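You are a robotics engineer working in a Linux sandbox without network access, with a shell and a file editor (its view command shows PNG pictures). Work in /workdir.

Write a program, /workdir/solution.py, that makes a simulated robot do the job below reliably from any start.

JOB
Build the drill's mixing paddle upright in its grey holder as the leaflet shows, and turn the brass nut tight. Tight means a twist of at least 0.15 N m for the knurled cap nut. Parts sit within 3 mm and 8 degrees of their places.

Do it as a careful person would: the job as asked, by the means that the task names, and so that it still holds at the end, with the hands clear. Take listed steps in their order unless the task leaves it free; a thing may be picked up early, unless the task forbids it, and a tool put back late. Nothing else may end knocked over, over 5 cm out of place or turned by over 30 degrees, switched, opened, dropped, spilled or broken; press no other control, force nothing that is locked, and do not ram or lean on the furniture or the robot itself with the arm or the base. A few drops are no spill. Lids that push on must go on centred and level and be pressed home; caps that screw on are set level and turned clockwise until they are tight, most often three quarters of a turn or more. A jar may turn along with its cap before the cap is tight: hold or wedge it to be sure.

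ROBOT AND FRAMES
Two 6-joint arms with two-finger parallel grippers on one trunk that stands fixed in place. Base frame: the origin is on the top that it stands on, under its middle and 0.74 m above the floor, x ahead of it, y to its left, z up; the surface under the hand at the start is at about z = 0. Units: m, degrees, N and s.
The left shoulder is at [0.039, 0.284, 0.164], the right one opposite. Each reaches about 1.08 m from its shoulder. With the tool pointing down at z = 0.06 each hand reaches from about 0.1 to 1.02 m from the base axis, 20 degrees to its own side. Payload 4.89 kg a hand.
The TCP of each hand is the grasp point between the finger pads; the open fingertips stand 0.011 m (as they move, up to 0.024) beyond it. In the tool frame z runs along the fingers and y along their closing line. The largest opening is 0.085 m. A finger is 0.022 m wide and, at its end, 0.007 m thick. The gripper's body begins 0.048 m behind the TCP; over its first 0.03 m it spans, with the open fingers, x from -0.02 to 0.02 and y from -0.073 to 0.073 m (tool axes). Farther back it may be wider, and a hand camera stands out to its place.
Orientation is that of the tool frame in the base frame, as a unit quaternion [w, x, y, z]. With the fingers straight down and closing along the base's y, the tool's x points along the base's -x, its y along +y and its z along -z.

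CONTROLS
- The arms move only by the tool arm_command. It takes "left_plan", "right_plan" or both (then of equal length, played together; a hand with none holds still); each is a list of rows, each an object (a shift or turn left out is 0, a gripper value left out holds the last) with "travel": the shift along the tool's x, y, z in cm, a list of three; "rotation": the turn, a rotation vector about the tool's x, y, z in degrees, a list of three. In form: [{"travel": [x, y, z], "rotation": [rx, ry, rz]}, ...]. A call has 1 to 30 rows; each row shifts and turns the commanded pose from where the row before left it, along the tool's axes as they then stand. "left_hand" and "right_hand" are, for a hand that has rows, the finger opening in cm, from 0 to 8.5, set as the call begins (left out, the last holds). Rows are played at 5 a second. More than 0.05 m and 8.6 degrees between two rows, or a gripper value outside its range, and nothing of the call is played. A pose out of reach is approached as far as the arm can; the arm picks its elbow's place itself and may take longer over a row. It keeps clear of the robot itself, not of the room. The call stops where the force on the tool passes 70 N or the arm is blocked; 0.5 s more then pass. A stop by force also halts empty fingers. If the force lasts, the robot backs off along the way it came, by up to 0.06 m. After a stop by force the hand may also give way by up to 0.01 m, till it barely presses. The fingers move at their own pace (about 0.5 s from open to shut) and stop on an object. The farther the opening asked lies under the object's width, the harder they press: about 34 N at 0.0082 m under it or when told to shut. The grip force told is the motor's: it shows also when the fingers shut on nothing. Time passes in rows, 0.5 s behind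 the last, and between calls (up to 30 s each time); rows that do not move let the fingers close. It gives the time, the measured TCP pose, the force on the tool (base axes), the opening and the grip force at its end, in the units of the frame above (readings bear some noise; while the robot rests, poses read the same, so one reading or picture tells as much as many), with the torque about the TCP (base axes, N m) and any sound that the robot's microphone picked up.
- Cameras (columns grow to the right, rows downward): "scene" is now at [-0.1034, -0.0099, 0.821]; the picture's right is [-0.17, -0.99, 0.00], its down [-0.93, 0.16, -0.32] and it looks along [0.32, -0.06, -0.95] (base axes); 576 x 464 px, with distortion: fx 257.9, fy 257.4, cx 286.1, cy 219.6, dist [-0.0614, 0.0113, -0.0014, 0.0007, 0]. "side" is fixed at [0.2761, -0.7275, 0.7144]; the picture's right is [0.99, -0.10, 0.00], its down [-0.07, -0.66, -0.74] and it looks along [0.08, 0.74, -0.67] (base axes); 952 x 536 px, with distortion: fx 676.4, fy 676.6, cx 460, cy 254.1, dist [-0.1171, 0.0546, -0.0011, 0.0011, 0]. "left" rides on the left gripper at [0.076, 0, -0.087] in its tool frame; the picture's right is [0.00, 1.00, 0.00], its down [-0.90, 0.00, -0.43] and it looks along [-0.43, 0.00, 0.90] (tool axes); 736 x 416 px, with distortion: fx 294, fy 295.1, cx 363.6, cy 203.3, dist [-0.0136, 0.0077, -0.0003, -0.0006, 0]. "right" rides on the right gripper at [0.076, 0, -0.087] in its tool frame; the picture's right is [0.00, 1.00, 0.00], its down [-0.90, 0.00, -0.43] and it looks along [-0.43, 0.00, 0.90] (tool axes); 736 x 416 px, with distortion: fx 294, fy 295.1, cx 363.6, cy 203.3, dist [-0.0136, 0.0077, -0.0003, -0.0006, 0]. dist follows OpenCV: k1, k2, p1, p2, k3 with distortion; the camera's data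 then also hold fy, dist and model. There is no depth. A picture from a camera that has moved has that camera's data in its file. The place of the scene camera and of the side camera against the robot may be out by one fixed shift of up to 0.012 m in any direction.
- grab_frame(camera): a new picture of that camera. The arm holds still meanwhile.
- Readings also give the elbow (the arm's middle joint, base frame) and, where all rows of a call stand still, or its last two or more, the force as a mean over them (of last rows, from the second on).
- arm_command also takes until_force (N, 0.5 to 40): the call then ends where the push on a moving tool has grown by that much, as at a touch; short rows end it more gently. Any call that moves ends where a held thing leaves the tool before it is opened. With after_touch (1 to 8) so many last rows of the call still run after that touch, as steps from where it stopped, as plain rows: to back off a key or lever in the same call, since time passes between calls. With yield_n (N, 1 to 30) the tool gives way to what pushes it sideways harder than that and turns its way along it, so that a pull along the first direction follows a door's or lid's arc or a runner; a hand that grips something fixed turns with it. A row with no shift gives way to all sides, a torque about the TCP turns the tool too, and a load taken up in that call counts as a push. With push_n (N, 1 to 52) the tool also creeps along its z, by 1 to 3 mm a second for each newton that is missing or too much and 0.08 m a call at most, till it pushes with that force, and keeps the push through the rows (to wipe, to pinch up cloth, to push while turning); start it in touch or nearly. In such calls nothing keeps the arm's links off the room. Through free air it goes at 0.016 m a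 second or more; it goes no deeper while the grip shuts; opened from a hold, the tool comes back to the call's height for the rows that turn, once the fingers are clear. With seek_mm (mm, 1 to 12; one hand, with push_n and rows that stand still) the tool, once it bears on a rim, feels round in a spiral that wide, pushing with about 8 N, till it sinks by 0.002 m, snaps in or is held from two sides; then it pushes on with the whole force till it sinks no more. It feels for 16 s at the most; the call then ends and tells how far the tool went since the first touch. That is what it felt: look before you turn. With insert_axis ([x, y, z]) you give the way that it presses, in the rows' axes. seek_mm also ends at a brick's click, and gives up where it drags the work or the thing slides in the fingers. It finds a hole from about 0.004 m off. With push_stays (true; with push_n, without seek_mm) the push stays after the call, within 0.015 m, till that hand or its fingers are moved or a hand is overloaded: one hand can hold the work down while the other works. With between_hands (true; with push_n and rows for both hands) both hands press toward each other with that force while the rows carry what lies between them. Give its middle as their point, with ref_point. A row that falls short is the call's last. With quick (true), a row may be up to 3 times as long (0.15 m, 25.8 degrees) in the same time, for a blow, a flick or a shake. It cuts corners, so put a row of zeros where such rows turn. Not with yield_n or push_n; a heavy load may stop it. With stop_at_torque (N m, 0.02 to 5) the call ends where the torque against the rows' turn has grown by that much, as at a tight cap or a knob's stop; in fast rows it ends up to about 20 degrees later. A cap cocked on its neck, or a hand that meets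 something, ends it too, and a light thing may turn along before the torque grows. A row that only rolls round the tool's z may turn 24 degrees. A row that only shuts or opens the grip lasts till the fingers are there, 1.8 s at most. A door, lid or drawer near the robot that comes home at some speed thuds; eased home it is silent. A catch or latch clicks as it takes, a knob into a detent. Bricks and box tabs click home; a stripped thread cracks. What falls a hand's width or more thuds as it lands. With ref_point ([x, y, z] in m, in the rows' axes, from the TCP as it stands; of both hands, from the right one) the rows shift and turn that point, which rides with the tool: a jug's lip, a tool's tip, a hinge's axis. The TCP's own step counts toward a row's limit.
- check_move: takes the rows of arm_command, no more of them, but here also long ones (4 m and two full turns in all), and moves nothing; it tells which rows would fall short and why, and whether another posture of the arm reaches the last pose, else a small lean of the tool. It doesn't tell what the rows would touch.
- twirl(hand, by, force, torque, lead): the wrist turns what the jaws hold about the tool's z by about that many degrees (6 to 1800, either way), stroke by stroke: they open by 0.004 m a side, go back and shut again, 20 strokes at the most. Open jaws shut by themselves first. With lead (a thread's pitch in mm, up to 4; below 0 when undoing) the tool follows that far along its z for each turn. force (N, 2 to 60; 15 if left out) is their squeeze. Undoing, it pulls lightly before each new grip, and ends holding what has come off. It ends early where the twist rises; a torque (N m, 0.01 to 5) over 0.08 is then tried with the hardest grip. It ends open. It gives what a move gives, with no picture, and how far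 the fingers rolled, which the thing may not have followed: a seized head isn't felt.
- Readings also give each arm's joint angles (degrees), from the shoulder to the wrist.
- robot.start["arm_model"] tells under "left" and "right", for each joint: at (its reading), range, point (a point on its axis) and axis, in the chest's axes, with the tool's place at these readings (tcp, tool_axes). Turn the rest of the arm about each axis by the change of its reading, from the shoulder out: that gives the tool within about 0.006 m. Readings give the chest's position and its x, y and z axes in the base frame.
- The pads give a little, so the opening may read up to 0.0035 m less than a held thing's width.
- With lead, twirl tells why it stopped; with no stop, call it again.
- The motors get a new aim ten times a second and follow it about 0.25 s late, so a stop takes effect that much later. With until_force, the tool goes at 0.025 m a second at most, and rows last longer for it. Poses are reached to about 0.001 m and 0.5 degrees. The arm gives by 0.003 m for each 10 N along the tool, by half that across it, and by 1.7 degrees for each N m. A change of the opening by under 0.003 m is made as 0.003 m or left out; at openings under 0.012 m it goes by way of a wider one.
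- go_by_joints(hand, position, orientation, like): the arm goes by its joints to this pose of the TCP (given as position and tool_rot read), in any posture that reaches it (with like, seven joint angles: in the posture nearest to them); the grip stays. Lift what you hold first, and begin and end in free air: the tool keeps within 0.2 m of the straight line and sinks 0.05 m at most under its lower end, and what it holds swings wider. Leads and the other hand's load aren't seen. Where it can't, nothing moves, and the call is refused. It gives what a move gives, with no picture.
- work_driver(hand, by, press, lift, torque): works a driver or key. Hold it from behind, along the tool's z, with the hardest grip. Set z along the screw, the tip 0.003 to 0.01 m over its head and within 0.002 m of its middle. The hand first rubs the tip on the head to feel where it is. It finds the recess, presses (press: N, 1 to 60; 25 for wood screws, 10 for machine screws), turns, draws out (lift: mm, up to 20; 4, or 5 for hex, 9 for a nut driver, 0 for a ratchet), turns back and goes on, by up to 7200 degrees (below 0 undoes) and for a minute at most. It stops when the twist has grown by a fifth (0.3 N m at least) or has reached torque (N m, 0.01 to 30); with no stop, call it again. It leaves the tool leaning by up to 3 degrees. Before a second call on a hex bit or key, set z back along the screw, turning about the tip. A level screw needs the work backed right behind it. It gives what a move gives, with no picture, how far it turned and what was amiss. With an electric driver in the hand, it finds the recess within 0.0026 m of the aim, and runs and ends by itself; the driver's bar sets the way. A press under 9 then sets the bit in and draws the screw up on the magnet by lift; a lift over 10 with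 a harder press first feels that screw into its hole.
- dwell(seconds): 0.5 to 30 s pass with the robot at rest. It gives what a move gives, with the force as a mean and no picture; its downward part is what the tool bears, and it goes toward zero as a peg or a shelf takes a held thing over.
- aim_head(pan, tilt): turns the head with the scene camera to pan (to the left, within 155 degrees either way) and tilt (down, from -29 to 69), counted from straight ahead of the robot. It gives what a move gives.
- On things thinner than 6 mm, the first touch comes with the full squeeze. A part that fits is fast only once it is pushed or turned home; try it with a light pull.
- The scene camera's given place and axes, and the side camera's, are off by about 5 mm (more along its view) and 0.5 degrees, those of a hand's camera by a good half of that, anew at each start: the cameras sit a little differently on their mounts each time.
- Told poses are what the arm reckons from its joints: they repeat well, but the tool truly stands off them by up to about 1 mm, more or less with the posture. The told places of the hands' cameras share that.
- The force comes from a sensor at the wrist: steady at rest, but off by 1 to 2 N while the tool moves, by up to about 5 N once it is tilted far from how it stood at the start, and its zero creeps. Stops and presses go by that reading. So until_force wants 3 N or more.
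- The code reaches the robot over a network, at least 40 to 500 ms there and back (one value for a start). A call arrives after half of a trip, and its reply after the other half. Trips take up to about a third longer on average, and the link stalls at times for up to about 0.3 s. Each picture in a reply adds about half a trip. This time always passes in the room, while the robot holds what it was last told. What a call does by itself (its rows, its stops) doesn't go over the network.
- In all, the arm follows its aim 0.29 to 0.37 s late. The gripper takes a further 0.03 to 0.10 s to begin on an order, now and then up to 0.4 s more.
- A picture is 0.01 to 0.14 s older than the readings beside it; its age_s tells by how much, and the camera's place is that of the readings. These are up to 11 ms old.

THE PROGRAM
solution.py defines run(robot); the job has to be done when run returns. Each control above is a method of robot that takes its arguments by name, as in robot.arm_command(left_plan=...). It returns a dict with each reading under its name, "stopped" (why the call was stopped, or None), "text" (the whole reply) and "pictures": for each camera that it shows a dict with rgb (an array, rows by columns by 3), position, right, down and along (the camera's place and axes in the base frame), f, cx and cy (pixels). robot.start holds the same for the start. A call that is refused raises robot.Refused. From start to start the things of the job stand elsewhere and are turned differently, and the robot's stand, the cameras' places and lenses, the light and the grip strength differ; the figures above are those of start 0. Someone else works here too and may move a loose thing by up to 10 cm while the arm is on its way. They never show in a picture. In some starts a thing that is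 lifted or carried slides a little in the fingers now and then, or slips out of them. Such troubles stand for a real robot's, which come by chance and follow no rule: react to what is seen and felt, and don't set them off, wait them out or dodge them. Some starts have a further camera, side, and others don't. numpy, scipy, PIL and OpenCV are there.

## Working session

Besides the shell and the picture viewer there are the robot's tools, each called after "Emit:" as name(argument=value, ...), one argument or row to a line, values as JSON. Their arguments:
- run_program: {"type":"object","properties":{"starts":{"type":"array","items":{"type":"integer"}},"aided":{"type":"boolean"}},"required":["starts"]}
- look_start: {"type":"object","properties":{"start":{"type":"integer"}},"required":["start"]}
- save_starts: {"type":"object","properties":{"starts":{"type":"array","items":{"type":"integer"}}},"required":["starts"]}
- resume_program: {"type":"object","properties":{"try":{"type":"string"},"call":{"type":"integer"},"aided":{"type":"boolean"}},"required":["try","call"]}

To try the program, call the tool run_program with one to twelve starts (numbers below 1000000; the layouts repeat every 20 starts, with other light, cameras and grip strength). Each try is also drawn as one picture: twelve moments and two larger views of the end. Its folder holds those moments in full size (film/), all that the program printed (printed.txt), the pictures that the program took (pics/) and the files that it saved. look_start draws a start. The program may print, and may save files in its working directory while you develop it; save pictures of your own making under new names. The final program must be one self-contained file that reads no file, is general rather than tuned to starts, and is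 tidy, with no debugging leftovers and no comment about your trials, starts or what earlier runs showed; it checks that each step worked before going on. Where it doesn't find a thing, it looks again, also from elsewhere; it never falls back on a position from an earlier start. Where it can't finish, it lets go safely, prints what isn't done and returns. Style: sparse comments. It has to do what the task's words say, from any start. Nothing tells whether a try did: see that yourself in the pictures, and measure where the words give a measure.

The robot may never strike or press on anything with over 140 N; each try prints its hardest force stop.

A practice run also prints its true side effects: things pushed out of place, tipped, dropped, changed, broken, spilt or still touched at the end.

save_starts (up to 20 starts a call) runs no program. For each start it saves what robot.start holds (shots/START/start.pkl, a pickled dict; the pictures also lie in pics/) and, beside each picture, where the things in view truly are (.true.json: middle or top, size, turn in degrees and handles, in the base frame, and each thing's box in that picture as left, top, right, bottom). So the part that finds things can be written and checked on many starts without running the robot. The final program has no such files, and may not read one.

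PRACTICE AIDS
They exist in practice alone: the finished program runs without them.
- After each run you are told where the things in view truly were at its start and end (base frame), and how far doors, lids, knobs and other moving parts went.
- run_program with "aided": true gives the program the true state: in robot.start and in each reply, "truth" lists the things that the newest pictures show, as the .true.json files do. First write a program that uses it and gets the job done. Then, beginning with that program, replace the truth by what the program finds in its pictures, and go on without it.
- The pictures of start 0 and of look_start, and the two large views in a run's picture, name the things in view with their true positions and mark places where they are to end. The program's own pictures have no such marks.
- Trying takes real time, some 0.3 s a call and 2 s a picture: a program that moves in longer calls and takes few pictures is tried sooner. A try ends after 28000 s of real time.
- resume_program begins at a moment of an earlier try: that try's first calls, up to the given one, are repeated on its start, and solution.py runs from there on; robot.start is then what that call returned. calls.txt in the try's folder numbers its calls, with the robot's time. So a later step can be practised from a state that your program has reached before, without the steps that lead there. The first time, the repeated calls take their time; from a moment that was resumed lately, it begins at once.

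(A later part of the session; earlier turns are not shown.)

View /workdir/v/scenes0.png

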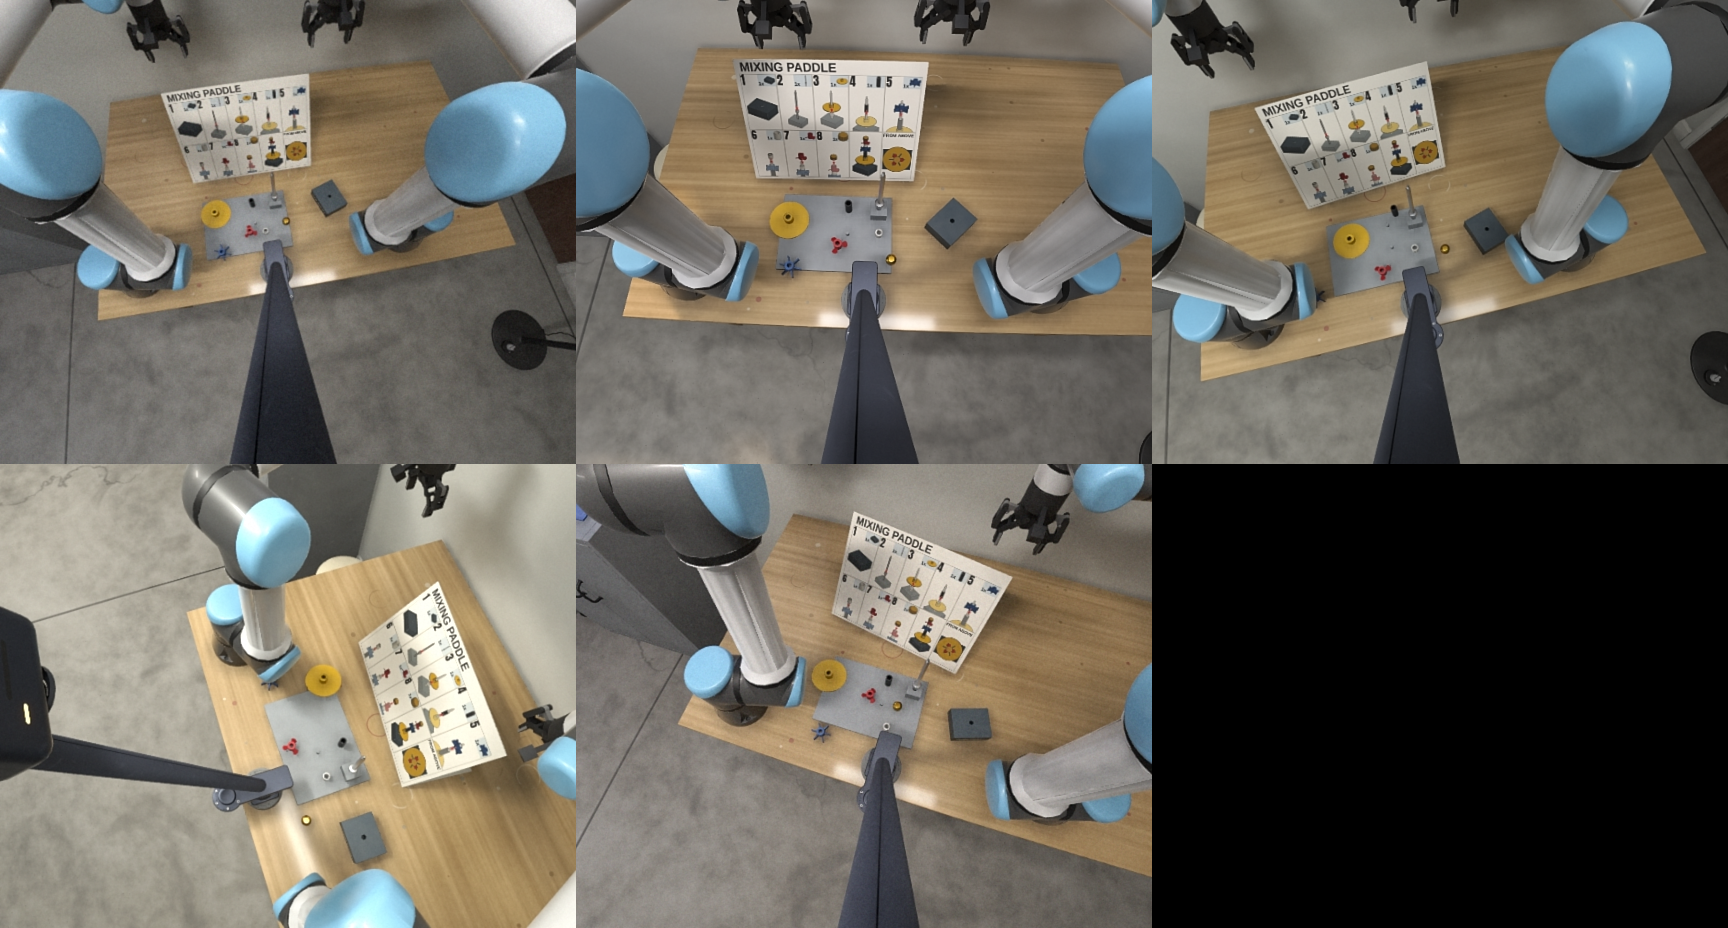

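View /workdir/v/scenes1.png

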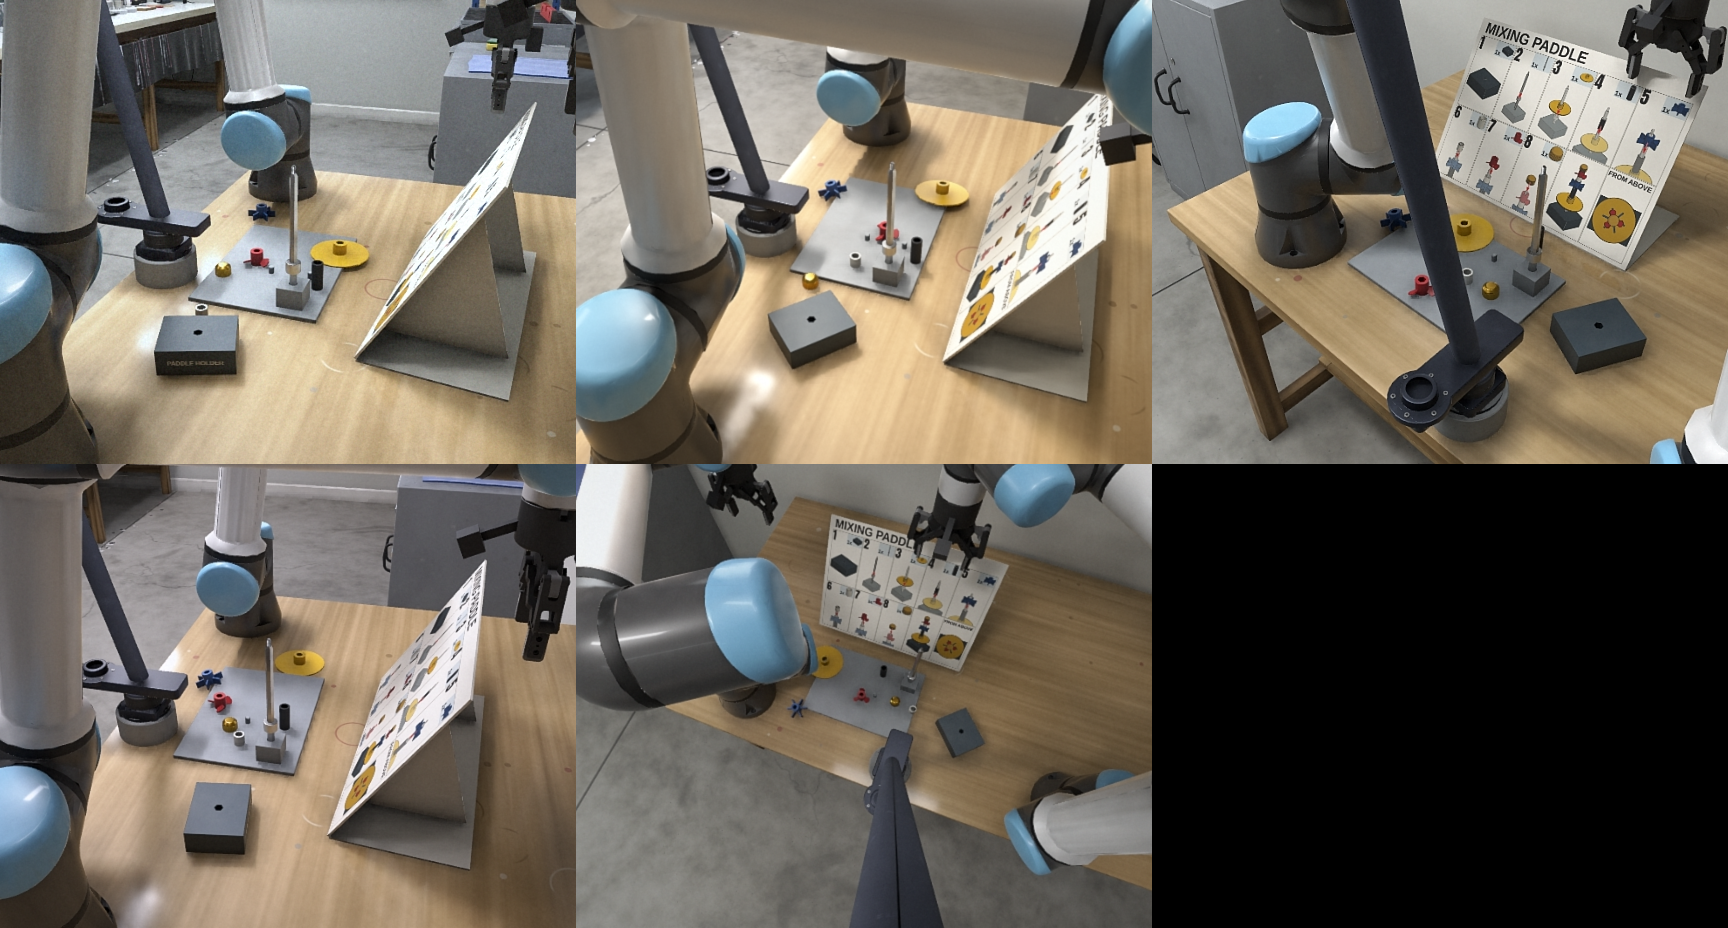

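View /workdir/v/scenes2.png

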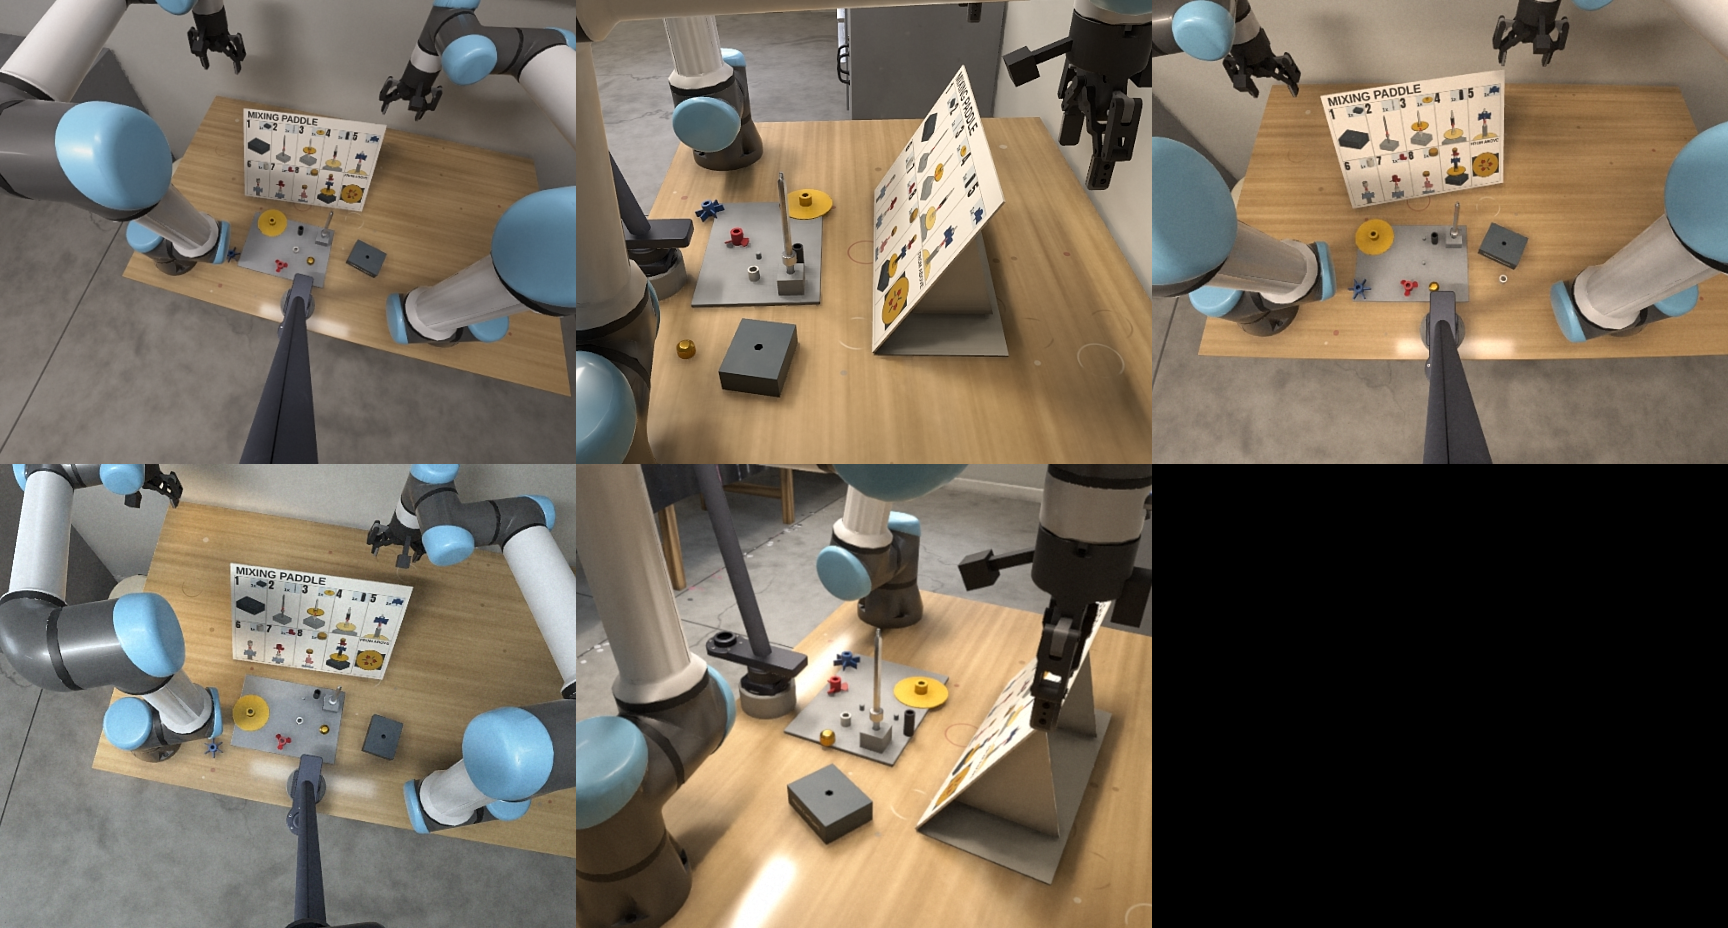

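View /workdir/v/scenes3.png

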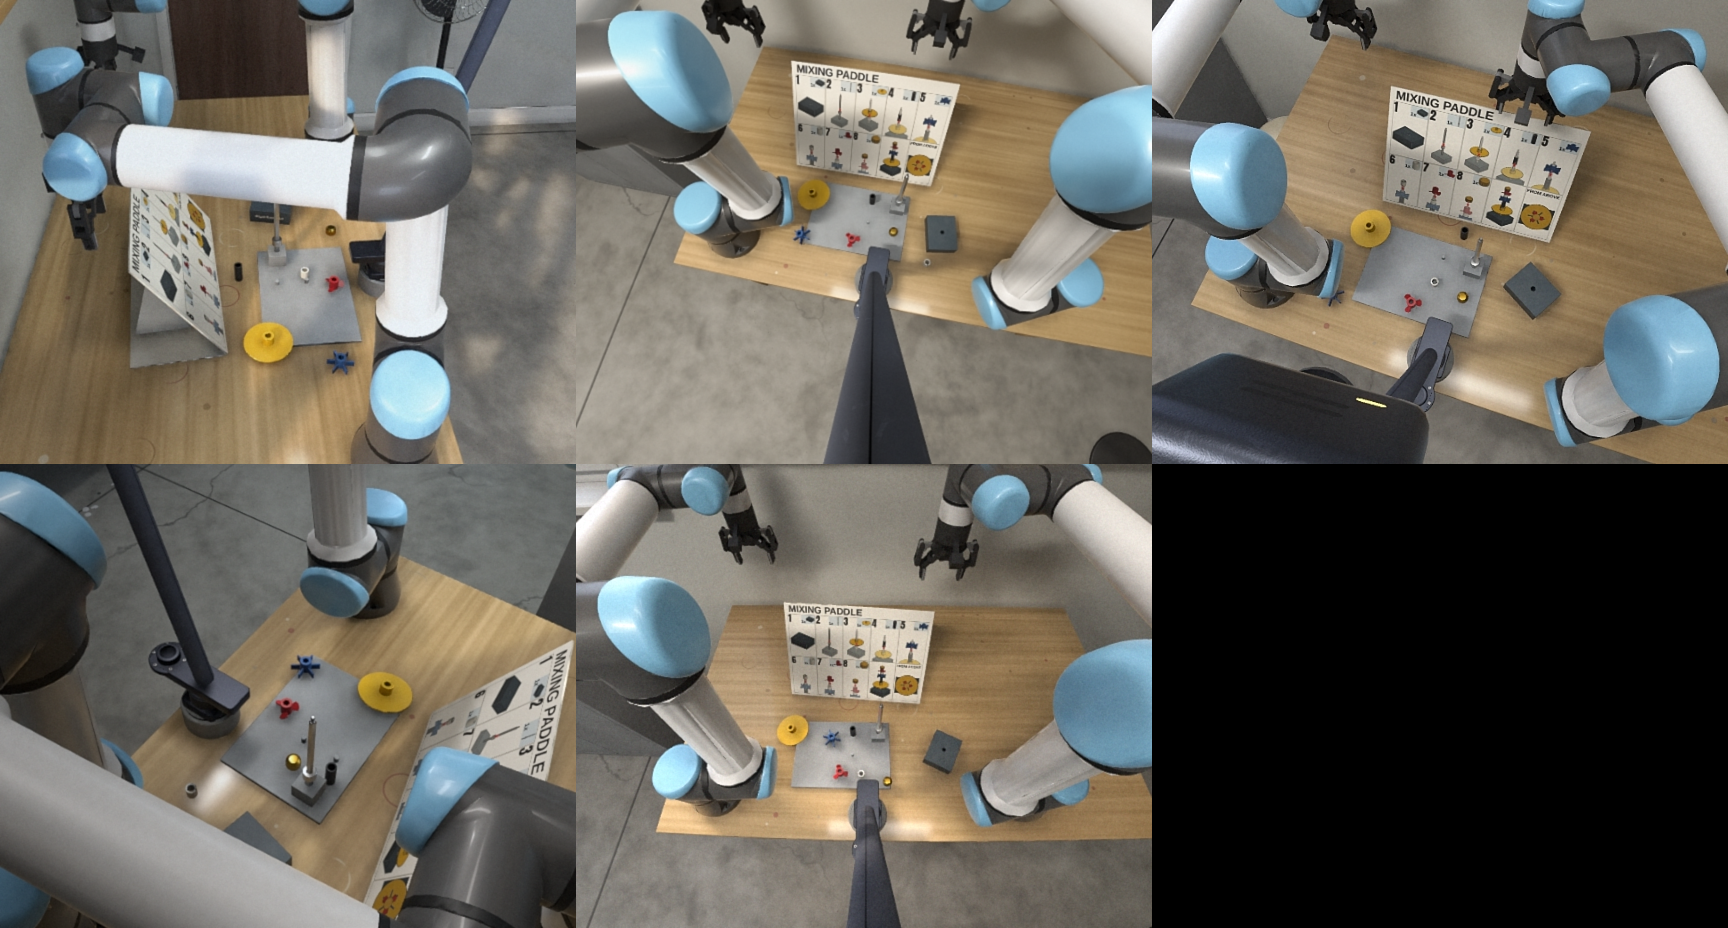

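```bash
cd /workdir; cat > base_x.py <<'EOF'
import numpy as np, pickle, time
from scipy.spatial.transform import Rotation as Rot
from PIL import Image

DOWN = np.array([[-1., 0, 0], [0, 1, 0], [0, 0, -1]])
def Rz(d): return Rot.from_euler('z', d, degrees=True).as_matrix()
def Ry(d): return Rot.from_euler('y', d, degrees=True).as_matrix()
def Rx(d): return Rot.from_euler('x', d, degrees=True).as_matrix()
def qmat(q): return Rot.from_quat([q[1], q[2], q[3], q[0]]).as_matrix()
def matq(R):
    q = Rot.from_matrix(R).as_quat(); return [float(q[3]), float(q[0]), float(q[1]), float(q[2])]

class X:
    def __init__(s, robot):
        s.robot = robot; s.r = robot.start; s.n = 0
        s.cmd = {h: s.pose(h) for h in ('left', 'right')}
    def pose(s, h): return np.array(s.r[h + '_position']), qmat(s.r[h + '_tool_rot'])
    def rows(s, p0, R0, p, R, step=0.045, turn=8):
        rv = Rot.from_matrix(R0.T @ R).as_rotvec(degrees=True)
        n = max(1, int(np.ceil(max(np.linalg.norm(p - p0) / step, np.linalg.norm(rv) / turn))))
        out = []; Rc = R0
        for i in range(n):
            out.append({'travel': [float(v) for v in Rc.T @ (p - p0) / n * 100], 'rotation': [float(v) for v in rv / n]})
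            Rc = Rc @ Rot.from_rotvec(rv / n, degrees=True).as_matrix()
        return out
    def go(s, h, p, R=None, hand=None, step=0.045, turn=8, fresh=True, **kw):
        p0, R0 = s.pose(h) if fresh else s.cmd[h]
        R = R0 if R is None else R
        p = np.array(p, float)
        rows = s.rows(p0, R0, p, R, step, turn)
        for i in range(0, len(rows), 30):
            a = {h + '_plan': rows[i:i + 30]}
            if hand is not None: a[h + '_hand'] = hand
            s.r = s.robot.arm_command(**a, **kw)
        s.cmd[h] = (p, R)
        q, Q = s.pose(h)
        print('go', h, p.round(4), 'err', ((q - p) * 1000).round(1), Rot.from_matrix(R.T @ Q).as_rotvec(degrees=True).round(1), s.r['stopped'], 'F', s.r[h + '_wrist_force'], 'op', s.r[h + '_opening'], 'q', s.r[h + '_joint angles'], 't', s.r['t'], list(s.r.get('pictures', {})))
        return s.r
    def pic(s, cam, name=None):
        r = s.robot.grab_frame(camera=cam)
        s.last = r
        return r['pictures'][cam]
EOF
cat base_x.py > solution.py; cat >> solution.py <<'EOF'
def run(robot):
    x = X(robot)
    p, R = x.pose('right')
    r = x.go('right', [p[0], p[1], 0.40], DOWN)
    print(r['text']); print(r.keys())
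    x.go('right', [0.30, -0.2, 0.40], DOWN)
    x.pic('right'); print(x.last['text']); print(x.last.keys())
    x.go('right', [0.30, 0.03, 0.36], DOWN)
    x.pic('right')
    x.go('right', [0.36, 0.03, 0.27], Ry(-20) @ DOWN)
    x.pic('right')
    for y in (0.14, 0.03, -0.08):
        x.go('right', [0.385, y, 0.26], Ry(-15) @ DOWN)
        x.pic('right')
    x.go('right', [0.30, 0.1, 0.30], DOWN)
    x.go('right', [0.33, 0.14, 0.17], Ry(-15) @ DOWN)
    x.pic('right')
    x.go('right', [0.30, 0.1, 0.30], DOWN)
    x.go('right', [0.30, -0.14, 0.30], DOWN)
    x.go('right', [0.33, -0.14, 0.17], Ry(-15) @ DOWN)
    x.pic('right')
    x.go('right', [0.22, -0.2, 0.17], DOWN)
    x.pic('right')
    x.go('right', [0.22, -0.21, 0.08], DOWN)
    x.pic('right')
    x.pic('side')
EOF
```

```text
(no output)
```

Emit:
run_program(
  starts=[0],
  aided=true,
)

```text
start 0: the program ran to its end; ended at 32 s after 25 calls; force stops 0; side effects: none; picture: runs/002_start0/film.png
truly, at the start (base frame, m): paddle holder middle [0.207, -0.211, 0.019], turned -161.0 degrees; paddle shaft middle [0.225, -0.03, 0.114], turned -90.0 degrees; splash guard middle [0.22, 0.171, 0.019], turned -151.0 degrees; long spacer middle [0.23, 0.045, 0.031], turned -90.0 degrees; six-blade turbine middle [0.084, 0.16, 0.02], turned -172.0 degrees; short spacer middle [0.129, 0.015, 0.018], turned -177.0 degrees; three-blade propeller middle [0.14, 0.065, 0.02], turned 8.0 degrees; knurled cap nut middle [0.153, -0.056, 0.017], turned 76.0 degrees; paddle leaflet middle [0.445, 0.029, 0.133], turned -90.0 degrees
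truly, at the end (base frame, m): paddle holder middle [0.207, -0.211, 0.019], turned -161.0 degrees; paddle shaft middle [0.225, -0.03, 0.114], turned -90.0 degrees; splash guard middle [0.22, 0.171, 0.019], turned -151.0 degrees; long spacer middle [0.23, 0.045, 0.031], turned -90.0 degrees; six-blade turbine middle [0.084, 0.16, 0.02], turned -172.0 degrees; short spacer middle [0.129, 0.015, 0.018], turned -177.0 degrees; three-blade propeller middle [0.14, 0.065, 0.02], turned 8.0 degrees; knurled cap nut middle [0.153, -0.056, 0.017], turned 76.0 degrees; paddle parts board middle [0.17, 0.075, 0.02], turned -90.0 degrees; paddle leaflet middle [0.445, 0.029, 0.133], turned -90.0 degrees
ext', 't', 'left_position', 'left_tool_rot', 'left_wrist_force', 'left_moment', 'left_opening', 'left_gripper_force', 'left_joint angles', 'left_elbow', 'right_position', 'right_tool_rot', 'right_wrist_force', 'right_moment', 'right_opening', 'right_gripper_force', 'right_joint angles', 'right_elbow', "right joints allow a turn about the tool's z of", 'chest position', 'chest axes', 'head pan, tilt', 'truth', 'pictures'])
go right [ 0.3 -0.2  0.4] err [ 0.2 -0.2  0. ] [ 0.  -0.1  0. ] None F [0.4, -0.4, -0.1] op 0.0852 q [18.2, -25.6, 0.0, 101.6, 76.1, 90.0, 18.2] t 3.4 []
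taken
dict_keys(['stopped', 'text', 'taken', 'truth', 'pictures'])
go right [0.3  0.03 0.36] err [-0.1  0.3  0.1] [0.2 0.  0. ] None F [-0.1, 0.2, -0.5] op 0.0852 q [46.8, 0.2, 0.0, 87.9, 87.9, 90.2, 46.8] t 6.3 []
go right [0.36 0.03 0.27] err [-0.6  1.   0.1] [-0.2  0.5  0. ] None F [-0.8, 1.1, 0.0] op 0.0852 q [48.5, 1.3, 0.0, 105.6, 120.2, 104.3, 46.9] t 8.6 []
go right [0.385 0.14  0.26 ] err [ 0.5 -0.5  0.1] [ 0.  -0.4  0.1] None F [-0.2, 0.3, -0.1] op 0.0852 q [52.4, 16.9, 0.0, 86.9, 113.4, 102.2, 51.5] t 11.0 []
go right [0.385 0.03  0.26 ] err [ 0.4 -0.3  0. ] [-0.2  0.1  0. ] None F [0.1, 1.6, -0.2] op 0.0852 q [44.7, 3.9, 0.0, 102.9, 117.8, 100.3, 43.7] t 13.2 []
go right [ 0.385 -0.08   0.26 ] err [0.1 0.2 0.7] [ 0.1  0.1 -0.1] None F [-0.3, 1.2, -0.1] op 0.0852 q [34.2, -8.8, 0.0, 115.2, 118.9, 98.4, 33.1] t 15.4 []
go right [0.3 0.1 0.3] err [-0.2  0.5 -0.9] [0.2 0.  0.1] None F [0.1, -0.1, -0.5] op 0.0852 q [51.8, 9.2, 0.0, 86.9, 96.0, 90.2, 51.9] t 18.2 []
go right [0.33 0.14 0.17] err [ 0.3 -0.7  0.5] [-0.1 -0.1  0.2] None F [0.2, 0.6, -0.2] op 0.0852 q [56.7, 18.2, 0.0, 98.8, 125.4, 102.5, 55.9] t 20.1 []
go right [0.3 0.1 0.3] err [ 0.1  0.5 -0.3] [-0.2  0.  -0.3] None F [0.0, 0.4, -0.8] op 0.0852 q [51.7, 9.0, 0.0, 87.1, 96.4, 89.8, 51.4] t 22.6 []
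go right [ 0.3  -0.14  0.3 ] err [-0.3  0.2  1.3] [0.2 0.2 0.2] None F [-0.3, 0.9, 0.1] op 0.0852 q [28.2, -20.2, 0.0, 113.0, 92.6, 90.1, 28.4] t 25.0 []
go right [ 0.33 -0.14  0.17] err [ 0.7 -0.4  0.6] [ 0.1  0.1 -0.2] None F [-0.6, 0.8, 0.0] op 0.0852 q [30.8, -16.1, 0.0, 135.1, 131.8, 97.7, 29.7] t 26.6 []
go right [ 0.22 -0.2   0.17] err [-0.3  0.6 -0.8] [-0.5 -0.6  0.3] None F [-0.1, -0.3, -0.2] op 0.0852 q [24.4, -35.3, 0.0, 140.2, 105.7, 89.8, 24.7] t 28.8 []
go right [ 0.22 -0.21  0.08] err [ 0.1 -1.4  0.2] [ 0.5  0.3 -0.1] None F [-0.3, -0.2, 0.1] op 0.0852 q [22.3, -27.5, 0.0, 151.3, 123.2, 90.4, 22.1] t 30.8 []
```

```bash
cd /workdir; ls -R runs/002_start0; head -c 2500 runs/002_start0/printed.txt; cat runs/002_start0/calls.txt | cut -c1-200 | head -8
```

```text
runs/002_start0:
calls.txt
film
film.png
pics
printed.txt
solution.py

runs/002_start0/film:
00_0s.png
01_6s.png
02_6s.png
03_11s.png
04_11s.png
05_18s.png
06_18s.png
07_25s.png
08_25s.png
09_31s.png
10_31s.png
11_32s.png

runs/002_start0/pics:
000_left.json
000_left.png
000_right.json
000_right.png
000_scene.json
000_scene.png
000_side.json
000_side.png
003_right.json
003_right.png
006_right.json
006_right.png
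008_right.json
008_right.png
010_right.json
010_right.png
013_right.json
013_right.png
015_right.json
015_right.png
019_right.json
019_right.png
024_right.json
024_right.png
026_right.json
026_right.png
029_right.json
029_right.png
030_side.json
030_side.png
go right [ 0.5118 -0.2296  0.4   ] err [-0.5 -0.3 -0.2] [ 0.  -0.1  0. ] None F [-0.3, -0.2, -0.3] op 0.0852 q [7.0, -2.4, 0.0, 84.6, 82.3, 90.0, 6.9] t 1.3 []
t: 1.3
left_position: [0.5977, 0.2012, 0.3033]
left_tool_rot: [0.0, 0.0, 1.0, 0.0]
left_wrist_force: [-0.1, -0.4, 0.2]
left_moment: [0.06, -0.01, 0.0]
left_opening: 0.0852
left_gripper_force: 0.1
left_joint angles: [8.8, 10.1, 0.0, 85.3, 95.4, 90.0, 8.8]
left_elbow: [0.1319, 0.4019, 0.5821]
right_position: [0.5113, -0.2299, 0.3998]
right_tool_rot: [0.001, 0.0, 1.0, 0.0]
right_wrist_force: [-0.3, -0.2, -0.3]
right_moment: [0.02, -0.04, -0.02]
right_opening: 0.0852
right_gripper_force: 0.1
right_joint angles: [7.0, -2.4, 0.0, 84.6, 82.3, 90.0, 6.9]
right_elbow: [0.0418, -0.4152, 0.5891]
right joints allow a turn about the tool's z of: [160.0, -180.0]
chest position: [-0.0001, -0.0001, 0.1639]
chest axes: [[1.0, 0.0, 0.0], [0.0, 1.0, 0.0], [0.0, 0.0, 1.0]]
head pan, tilt: [-9.9, 71.3]
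dict_keys(['stopped', 'text', 't', 'left_position', 'left_tool_rot', 'left_wrist_force', 'left_moment', 'left_opening', 'left_gripper_force', 'left_joint angles', 'left_elbow', 'right_position', 'right_tool_rot', 'right_wrist_force', 'right_moment', 'right_opening', 'right_gripper_force', 'right_joint angles', 'right_elbow', "right joints allow a turn about the tool's z of", 'chest position', 'chest axes', 'head pan, tilt', 'truth', 'pictures'])
go right [ 0.3 -0.2  0.4] err [ 0.2 -0.2  0. ] [ 0.  -0.1  0. ] None F [0.4, -0.4, -0.1] op 0.0852 q [18.2, -25.6, 0.0, 101.6, 76.1, 90.0, 18.2] t 3.4 []
taken
dict_keys(['stopped', 'text', 'taken', 'truth', 'pictures'])
go right [0.3  0.03 0.36] err [-0.1  0.3  0.1] [0.2 0.  0. ] None F [-0.1, 0.2, -0.5] op 0.0852 q [46.8, 0.2, 0.0, 87.9, 87.9, 90.2, 46.8] t 6.3 []
go right [0.36 0.03 0.27] err [-0.6  1.   0.1] [-0.2  0.5  0. ] None F [-0.8, 1.1, 0.0] op 0.0852 q [48.5, 1.3, 0.0, 105.6, 120.2, 104.3, 46.9] t 8.6 []
go right [0.385 0.14  0.26 ] err [ 0.5 -0.5  0.1] [ 0.  -0.4  0.1] None F [-0.2, 0.3, -0.1] op 0.0852 q [52.4, 16.9, 0.0, 86.9, 113.4, 102.2, 51.5] t 11.0 []
go right [0.385 0.03  0.26 ] err [ 0.4 -0.3  0. ] [-0.2  0.1  0. ] None F [0.1, 1.6, -0.2] op 0.0852 q [44.7, 3.9, 0.0, 102.9, 117.8, 100.3, 43.7] t 13.2 []
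go right [ 0.385 -0.08   0.26 ] err [0.1 0.2 0.7] [ 0.1  0.1 -0.1] None F [-0.3, 1.2, -0.1] op 0.0852 q [34.2, -8.8, 0.0, 115.2, 118.9, 98.4, 33.1] t 15.4 []
go right [0.3 0.1 0.3] err [-0.2  0.5 -0.9] [0.2 0.  0.1] None F [0.1, -0.1, -0.5] op 0.0852 q [51.8, 1 1.3 s arm_command
2 3.4 s arm_command
3 3.8 s grab_frame
4 6.3 s arm_command
5 6.7 s grab_frame
6 8.6 s arm_command
7 8.9 s grab_frame
8 11.0 s arm_command
```

View /workdir/runs/002_start0/film.png

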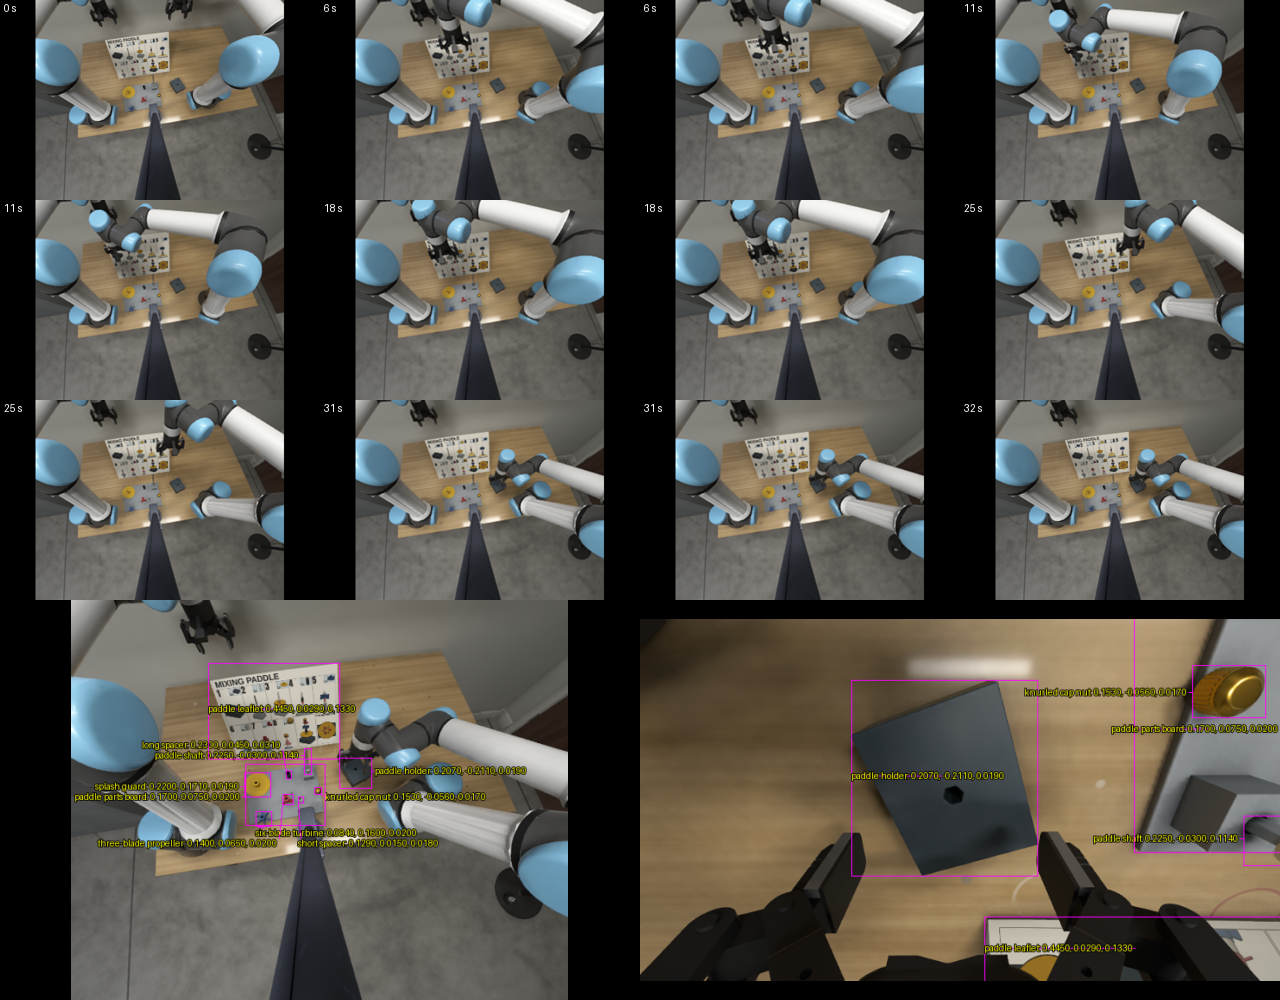

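```bash
cd /workdir; cat > mont.py <<'EOF'
import sys
from PIL import Image
def mont(files, out, cols=2, rot=0, scale=1, crop=None):
    ims=[Image.open(f).convert('RGB') for f in files]
    if crop: ims=[i.crop(crop) for i in ims]
    if rot: ims=[i.rotate(rot,expand=True) for i in ims]
    ims=[i.resize((int(i.width*scale),int(i.height*scale)),Image.LANCZOS) for i in ims]
    w=max(i.width for i in ims);h=max(i.height for i in ims)
    W=Image.new('RGB',(w*cols,h*((len(ims)+cols-1)//cols)))
    for j,i in enumerate(ims): W.paste(i,(w*(j%cols),h*(j//cols)))
    W.save(out)
EOF
python3 -c "
from mont import *
d='runs/002_start0/pics/'
mont([d+f'{n:03d}_right.png' for n in (6,8,10,13,15,19,24,26)],'v/a.png',2,180,1.2)"
```

```text
(no output)
```

View /workdir/v/a.png

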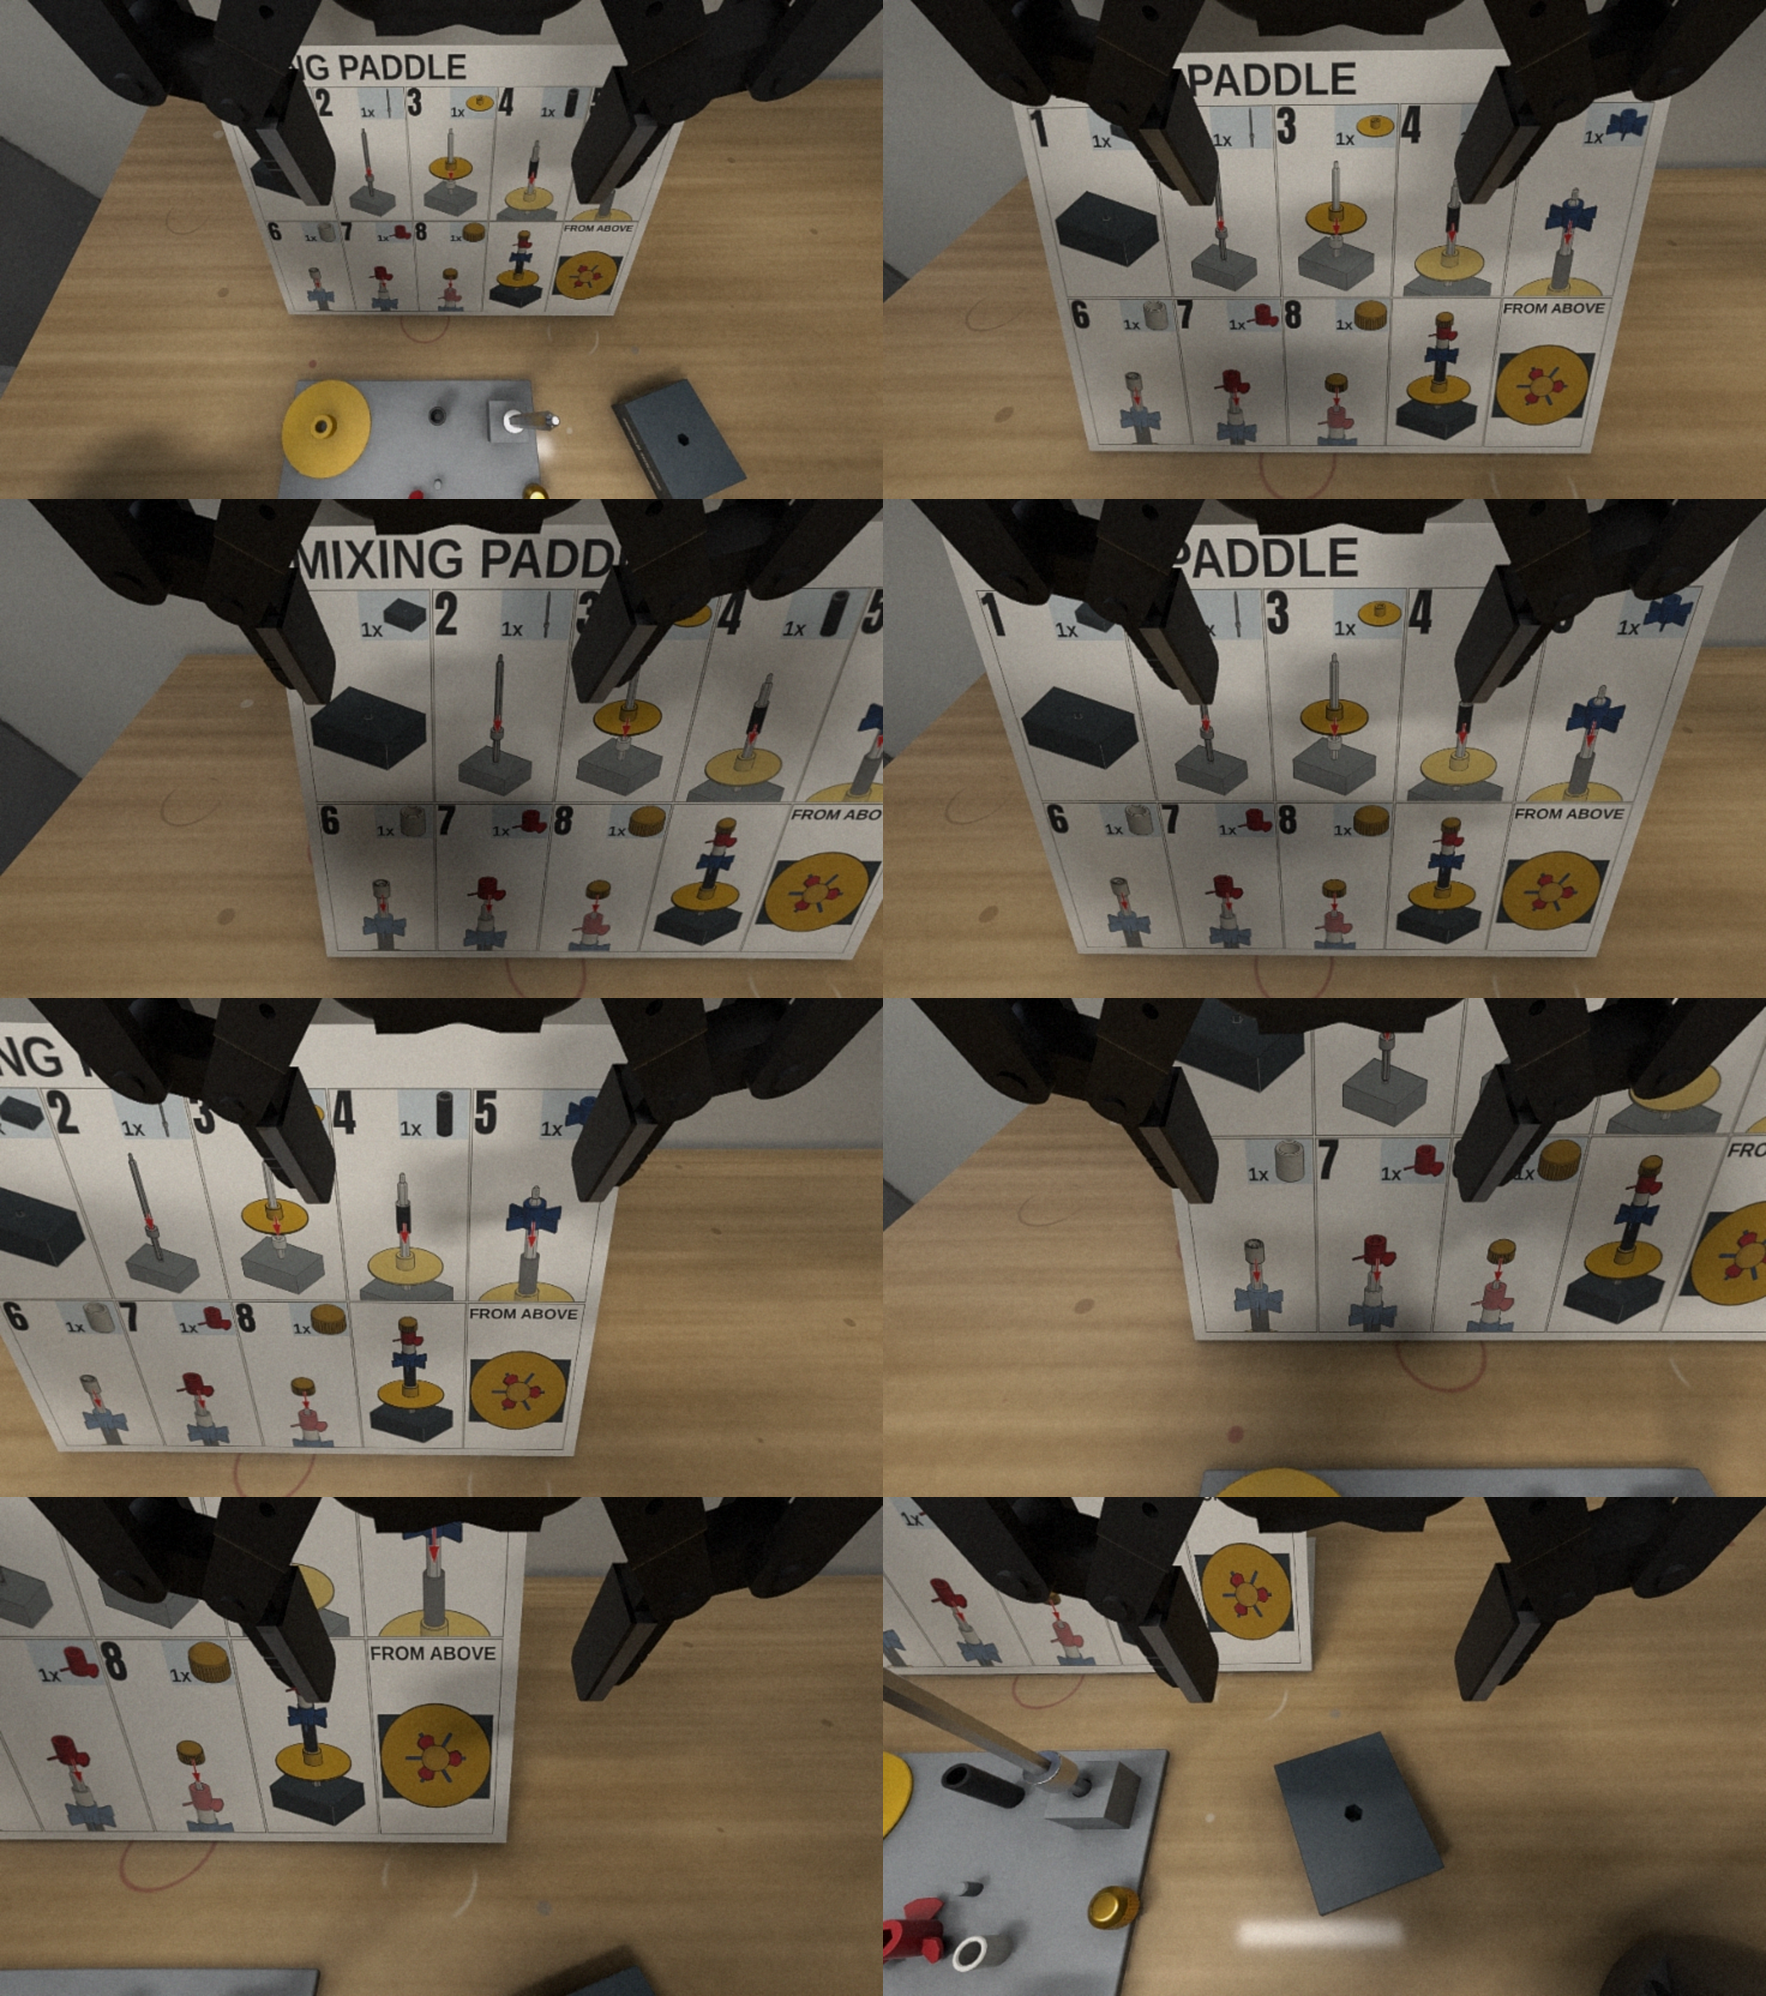

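```bash
cd /workdir; cat base_x.py > solution.py; cat >> solution.py <<'EOF'
def run(robot):
    x = X(robot)
    p, R = x.pose('right')
    x.go('right', [p[0], p[1], 0.40], DOWN)
    # shaft top from above
    x.go('right', [0.301, -0.03, 0.30], DOWN)
    x.go('right', [0.301, -0.03, 0.22], DOWN); x.pic('right')
    x.go('right', [0.301, -0.03, 0.185], DOWN); x.pic('right')
    x.go('right', [0.27, -0.03, 0.21], DOWN); x.pic('right')
    x.go('right', [0.225, -0.03, 0.23], DOWN); x.pic('right')
    x.go('right', [0.225, -0.03, 0.30], DOWN)
    # shaft from the side
    R = Rz(90) @ Ry(-50) @ DOWN
    x.go('right', [0.225, -0.10, 0.30], R)
    x.go('right', [0.225, -0.04, 0.20], R); x.pic('right')
    x.go('right', [0.225, -0.04, 0.16], R); x.pic('right'); x.pic('side'); x.pic('scene')
    x.go('right', [0.225, -0.10, 0.30], R)
    R = Rz(90) @ DOWN
    x.go('right', [0.225, -0.10, 0.32], R)
    # guard
    x.go('right', [0.22, 0.24, 0.32], R)
    x.go('right', [0.22, 0.235, 0.04], R); x.pic('right'); x.pic('side'); x.pic('scene')
    x.go('right', [0.22, 0.171, 0.05], R); x.pic('right')
    x.go('right', [0.22, 0.171, 0.12], R); x.pic('right')
    # turbine
    R = DOWN
    x.go('right', [0.16, 0.16, 0.12], R); x.pic('right')
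    x.go('right', [0.15, 0.16, 0.05], R); x.pic('right'); x.pic('side'); x.pic('scene')
    x.go('right', [0.2, 0.16, 0.12], R)
    # propeller
    x.go('right', [0.21, 0.08, 0.12], R); x.pic('right')
    x.go('right', [0.21, 0.08, 0.07], R); x.pic('right')
    x.go('right', [0.29, 0.08, 0.07], R); x.pic('right')
    x.go('right', [0.22, 0.12, 0.32], R)
    x.go('right', [0.26, -0.2, 0.32], R)
    x.go('right', [0.275, -0.21, 0.05], R); x.pic('right')
    x.go('right', [0.2, -0.21, 0.08], R)
    x.go('right', [0.2, -0.14, 0.08], R)
    R = Rz(60) @ DOWN
    x.go('right', [0.153, -0.12, 0.08], R); x.pic('right')
    x.go('right', [0.153, -0.08, 0.05], R); x.pic('right')
EOF
```

```text
(no output)
```

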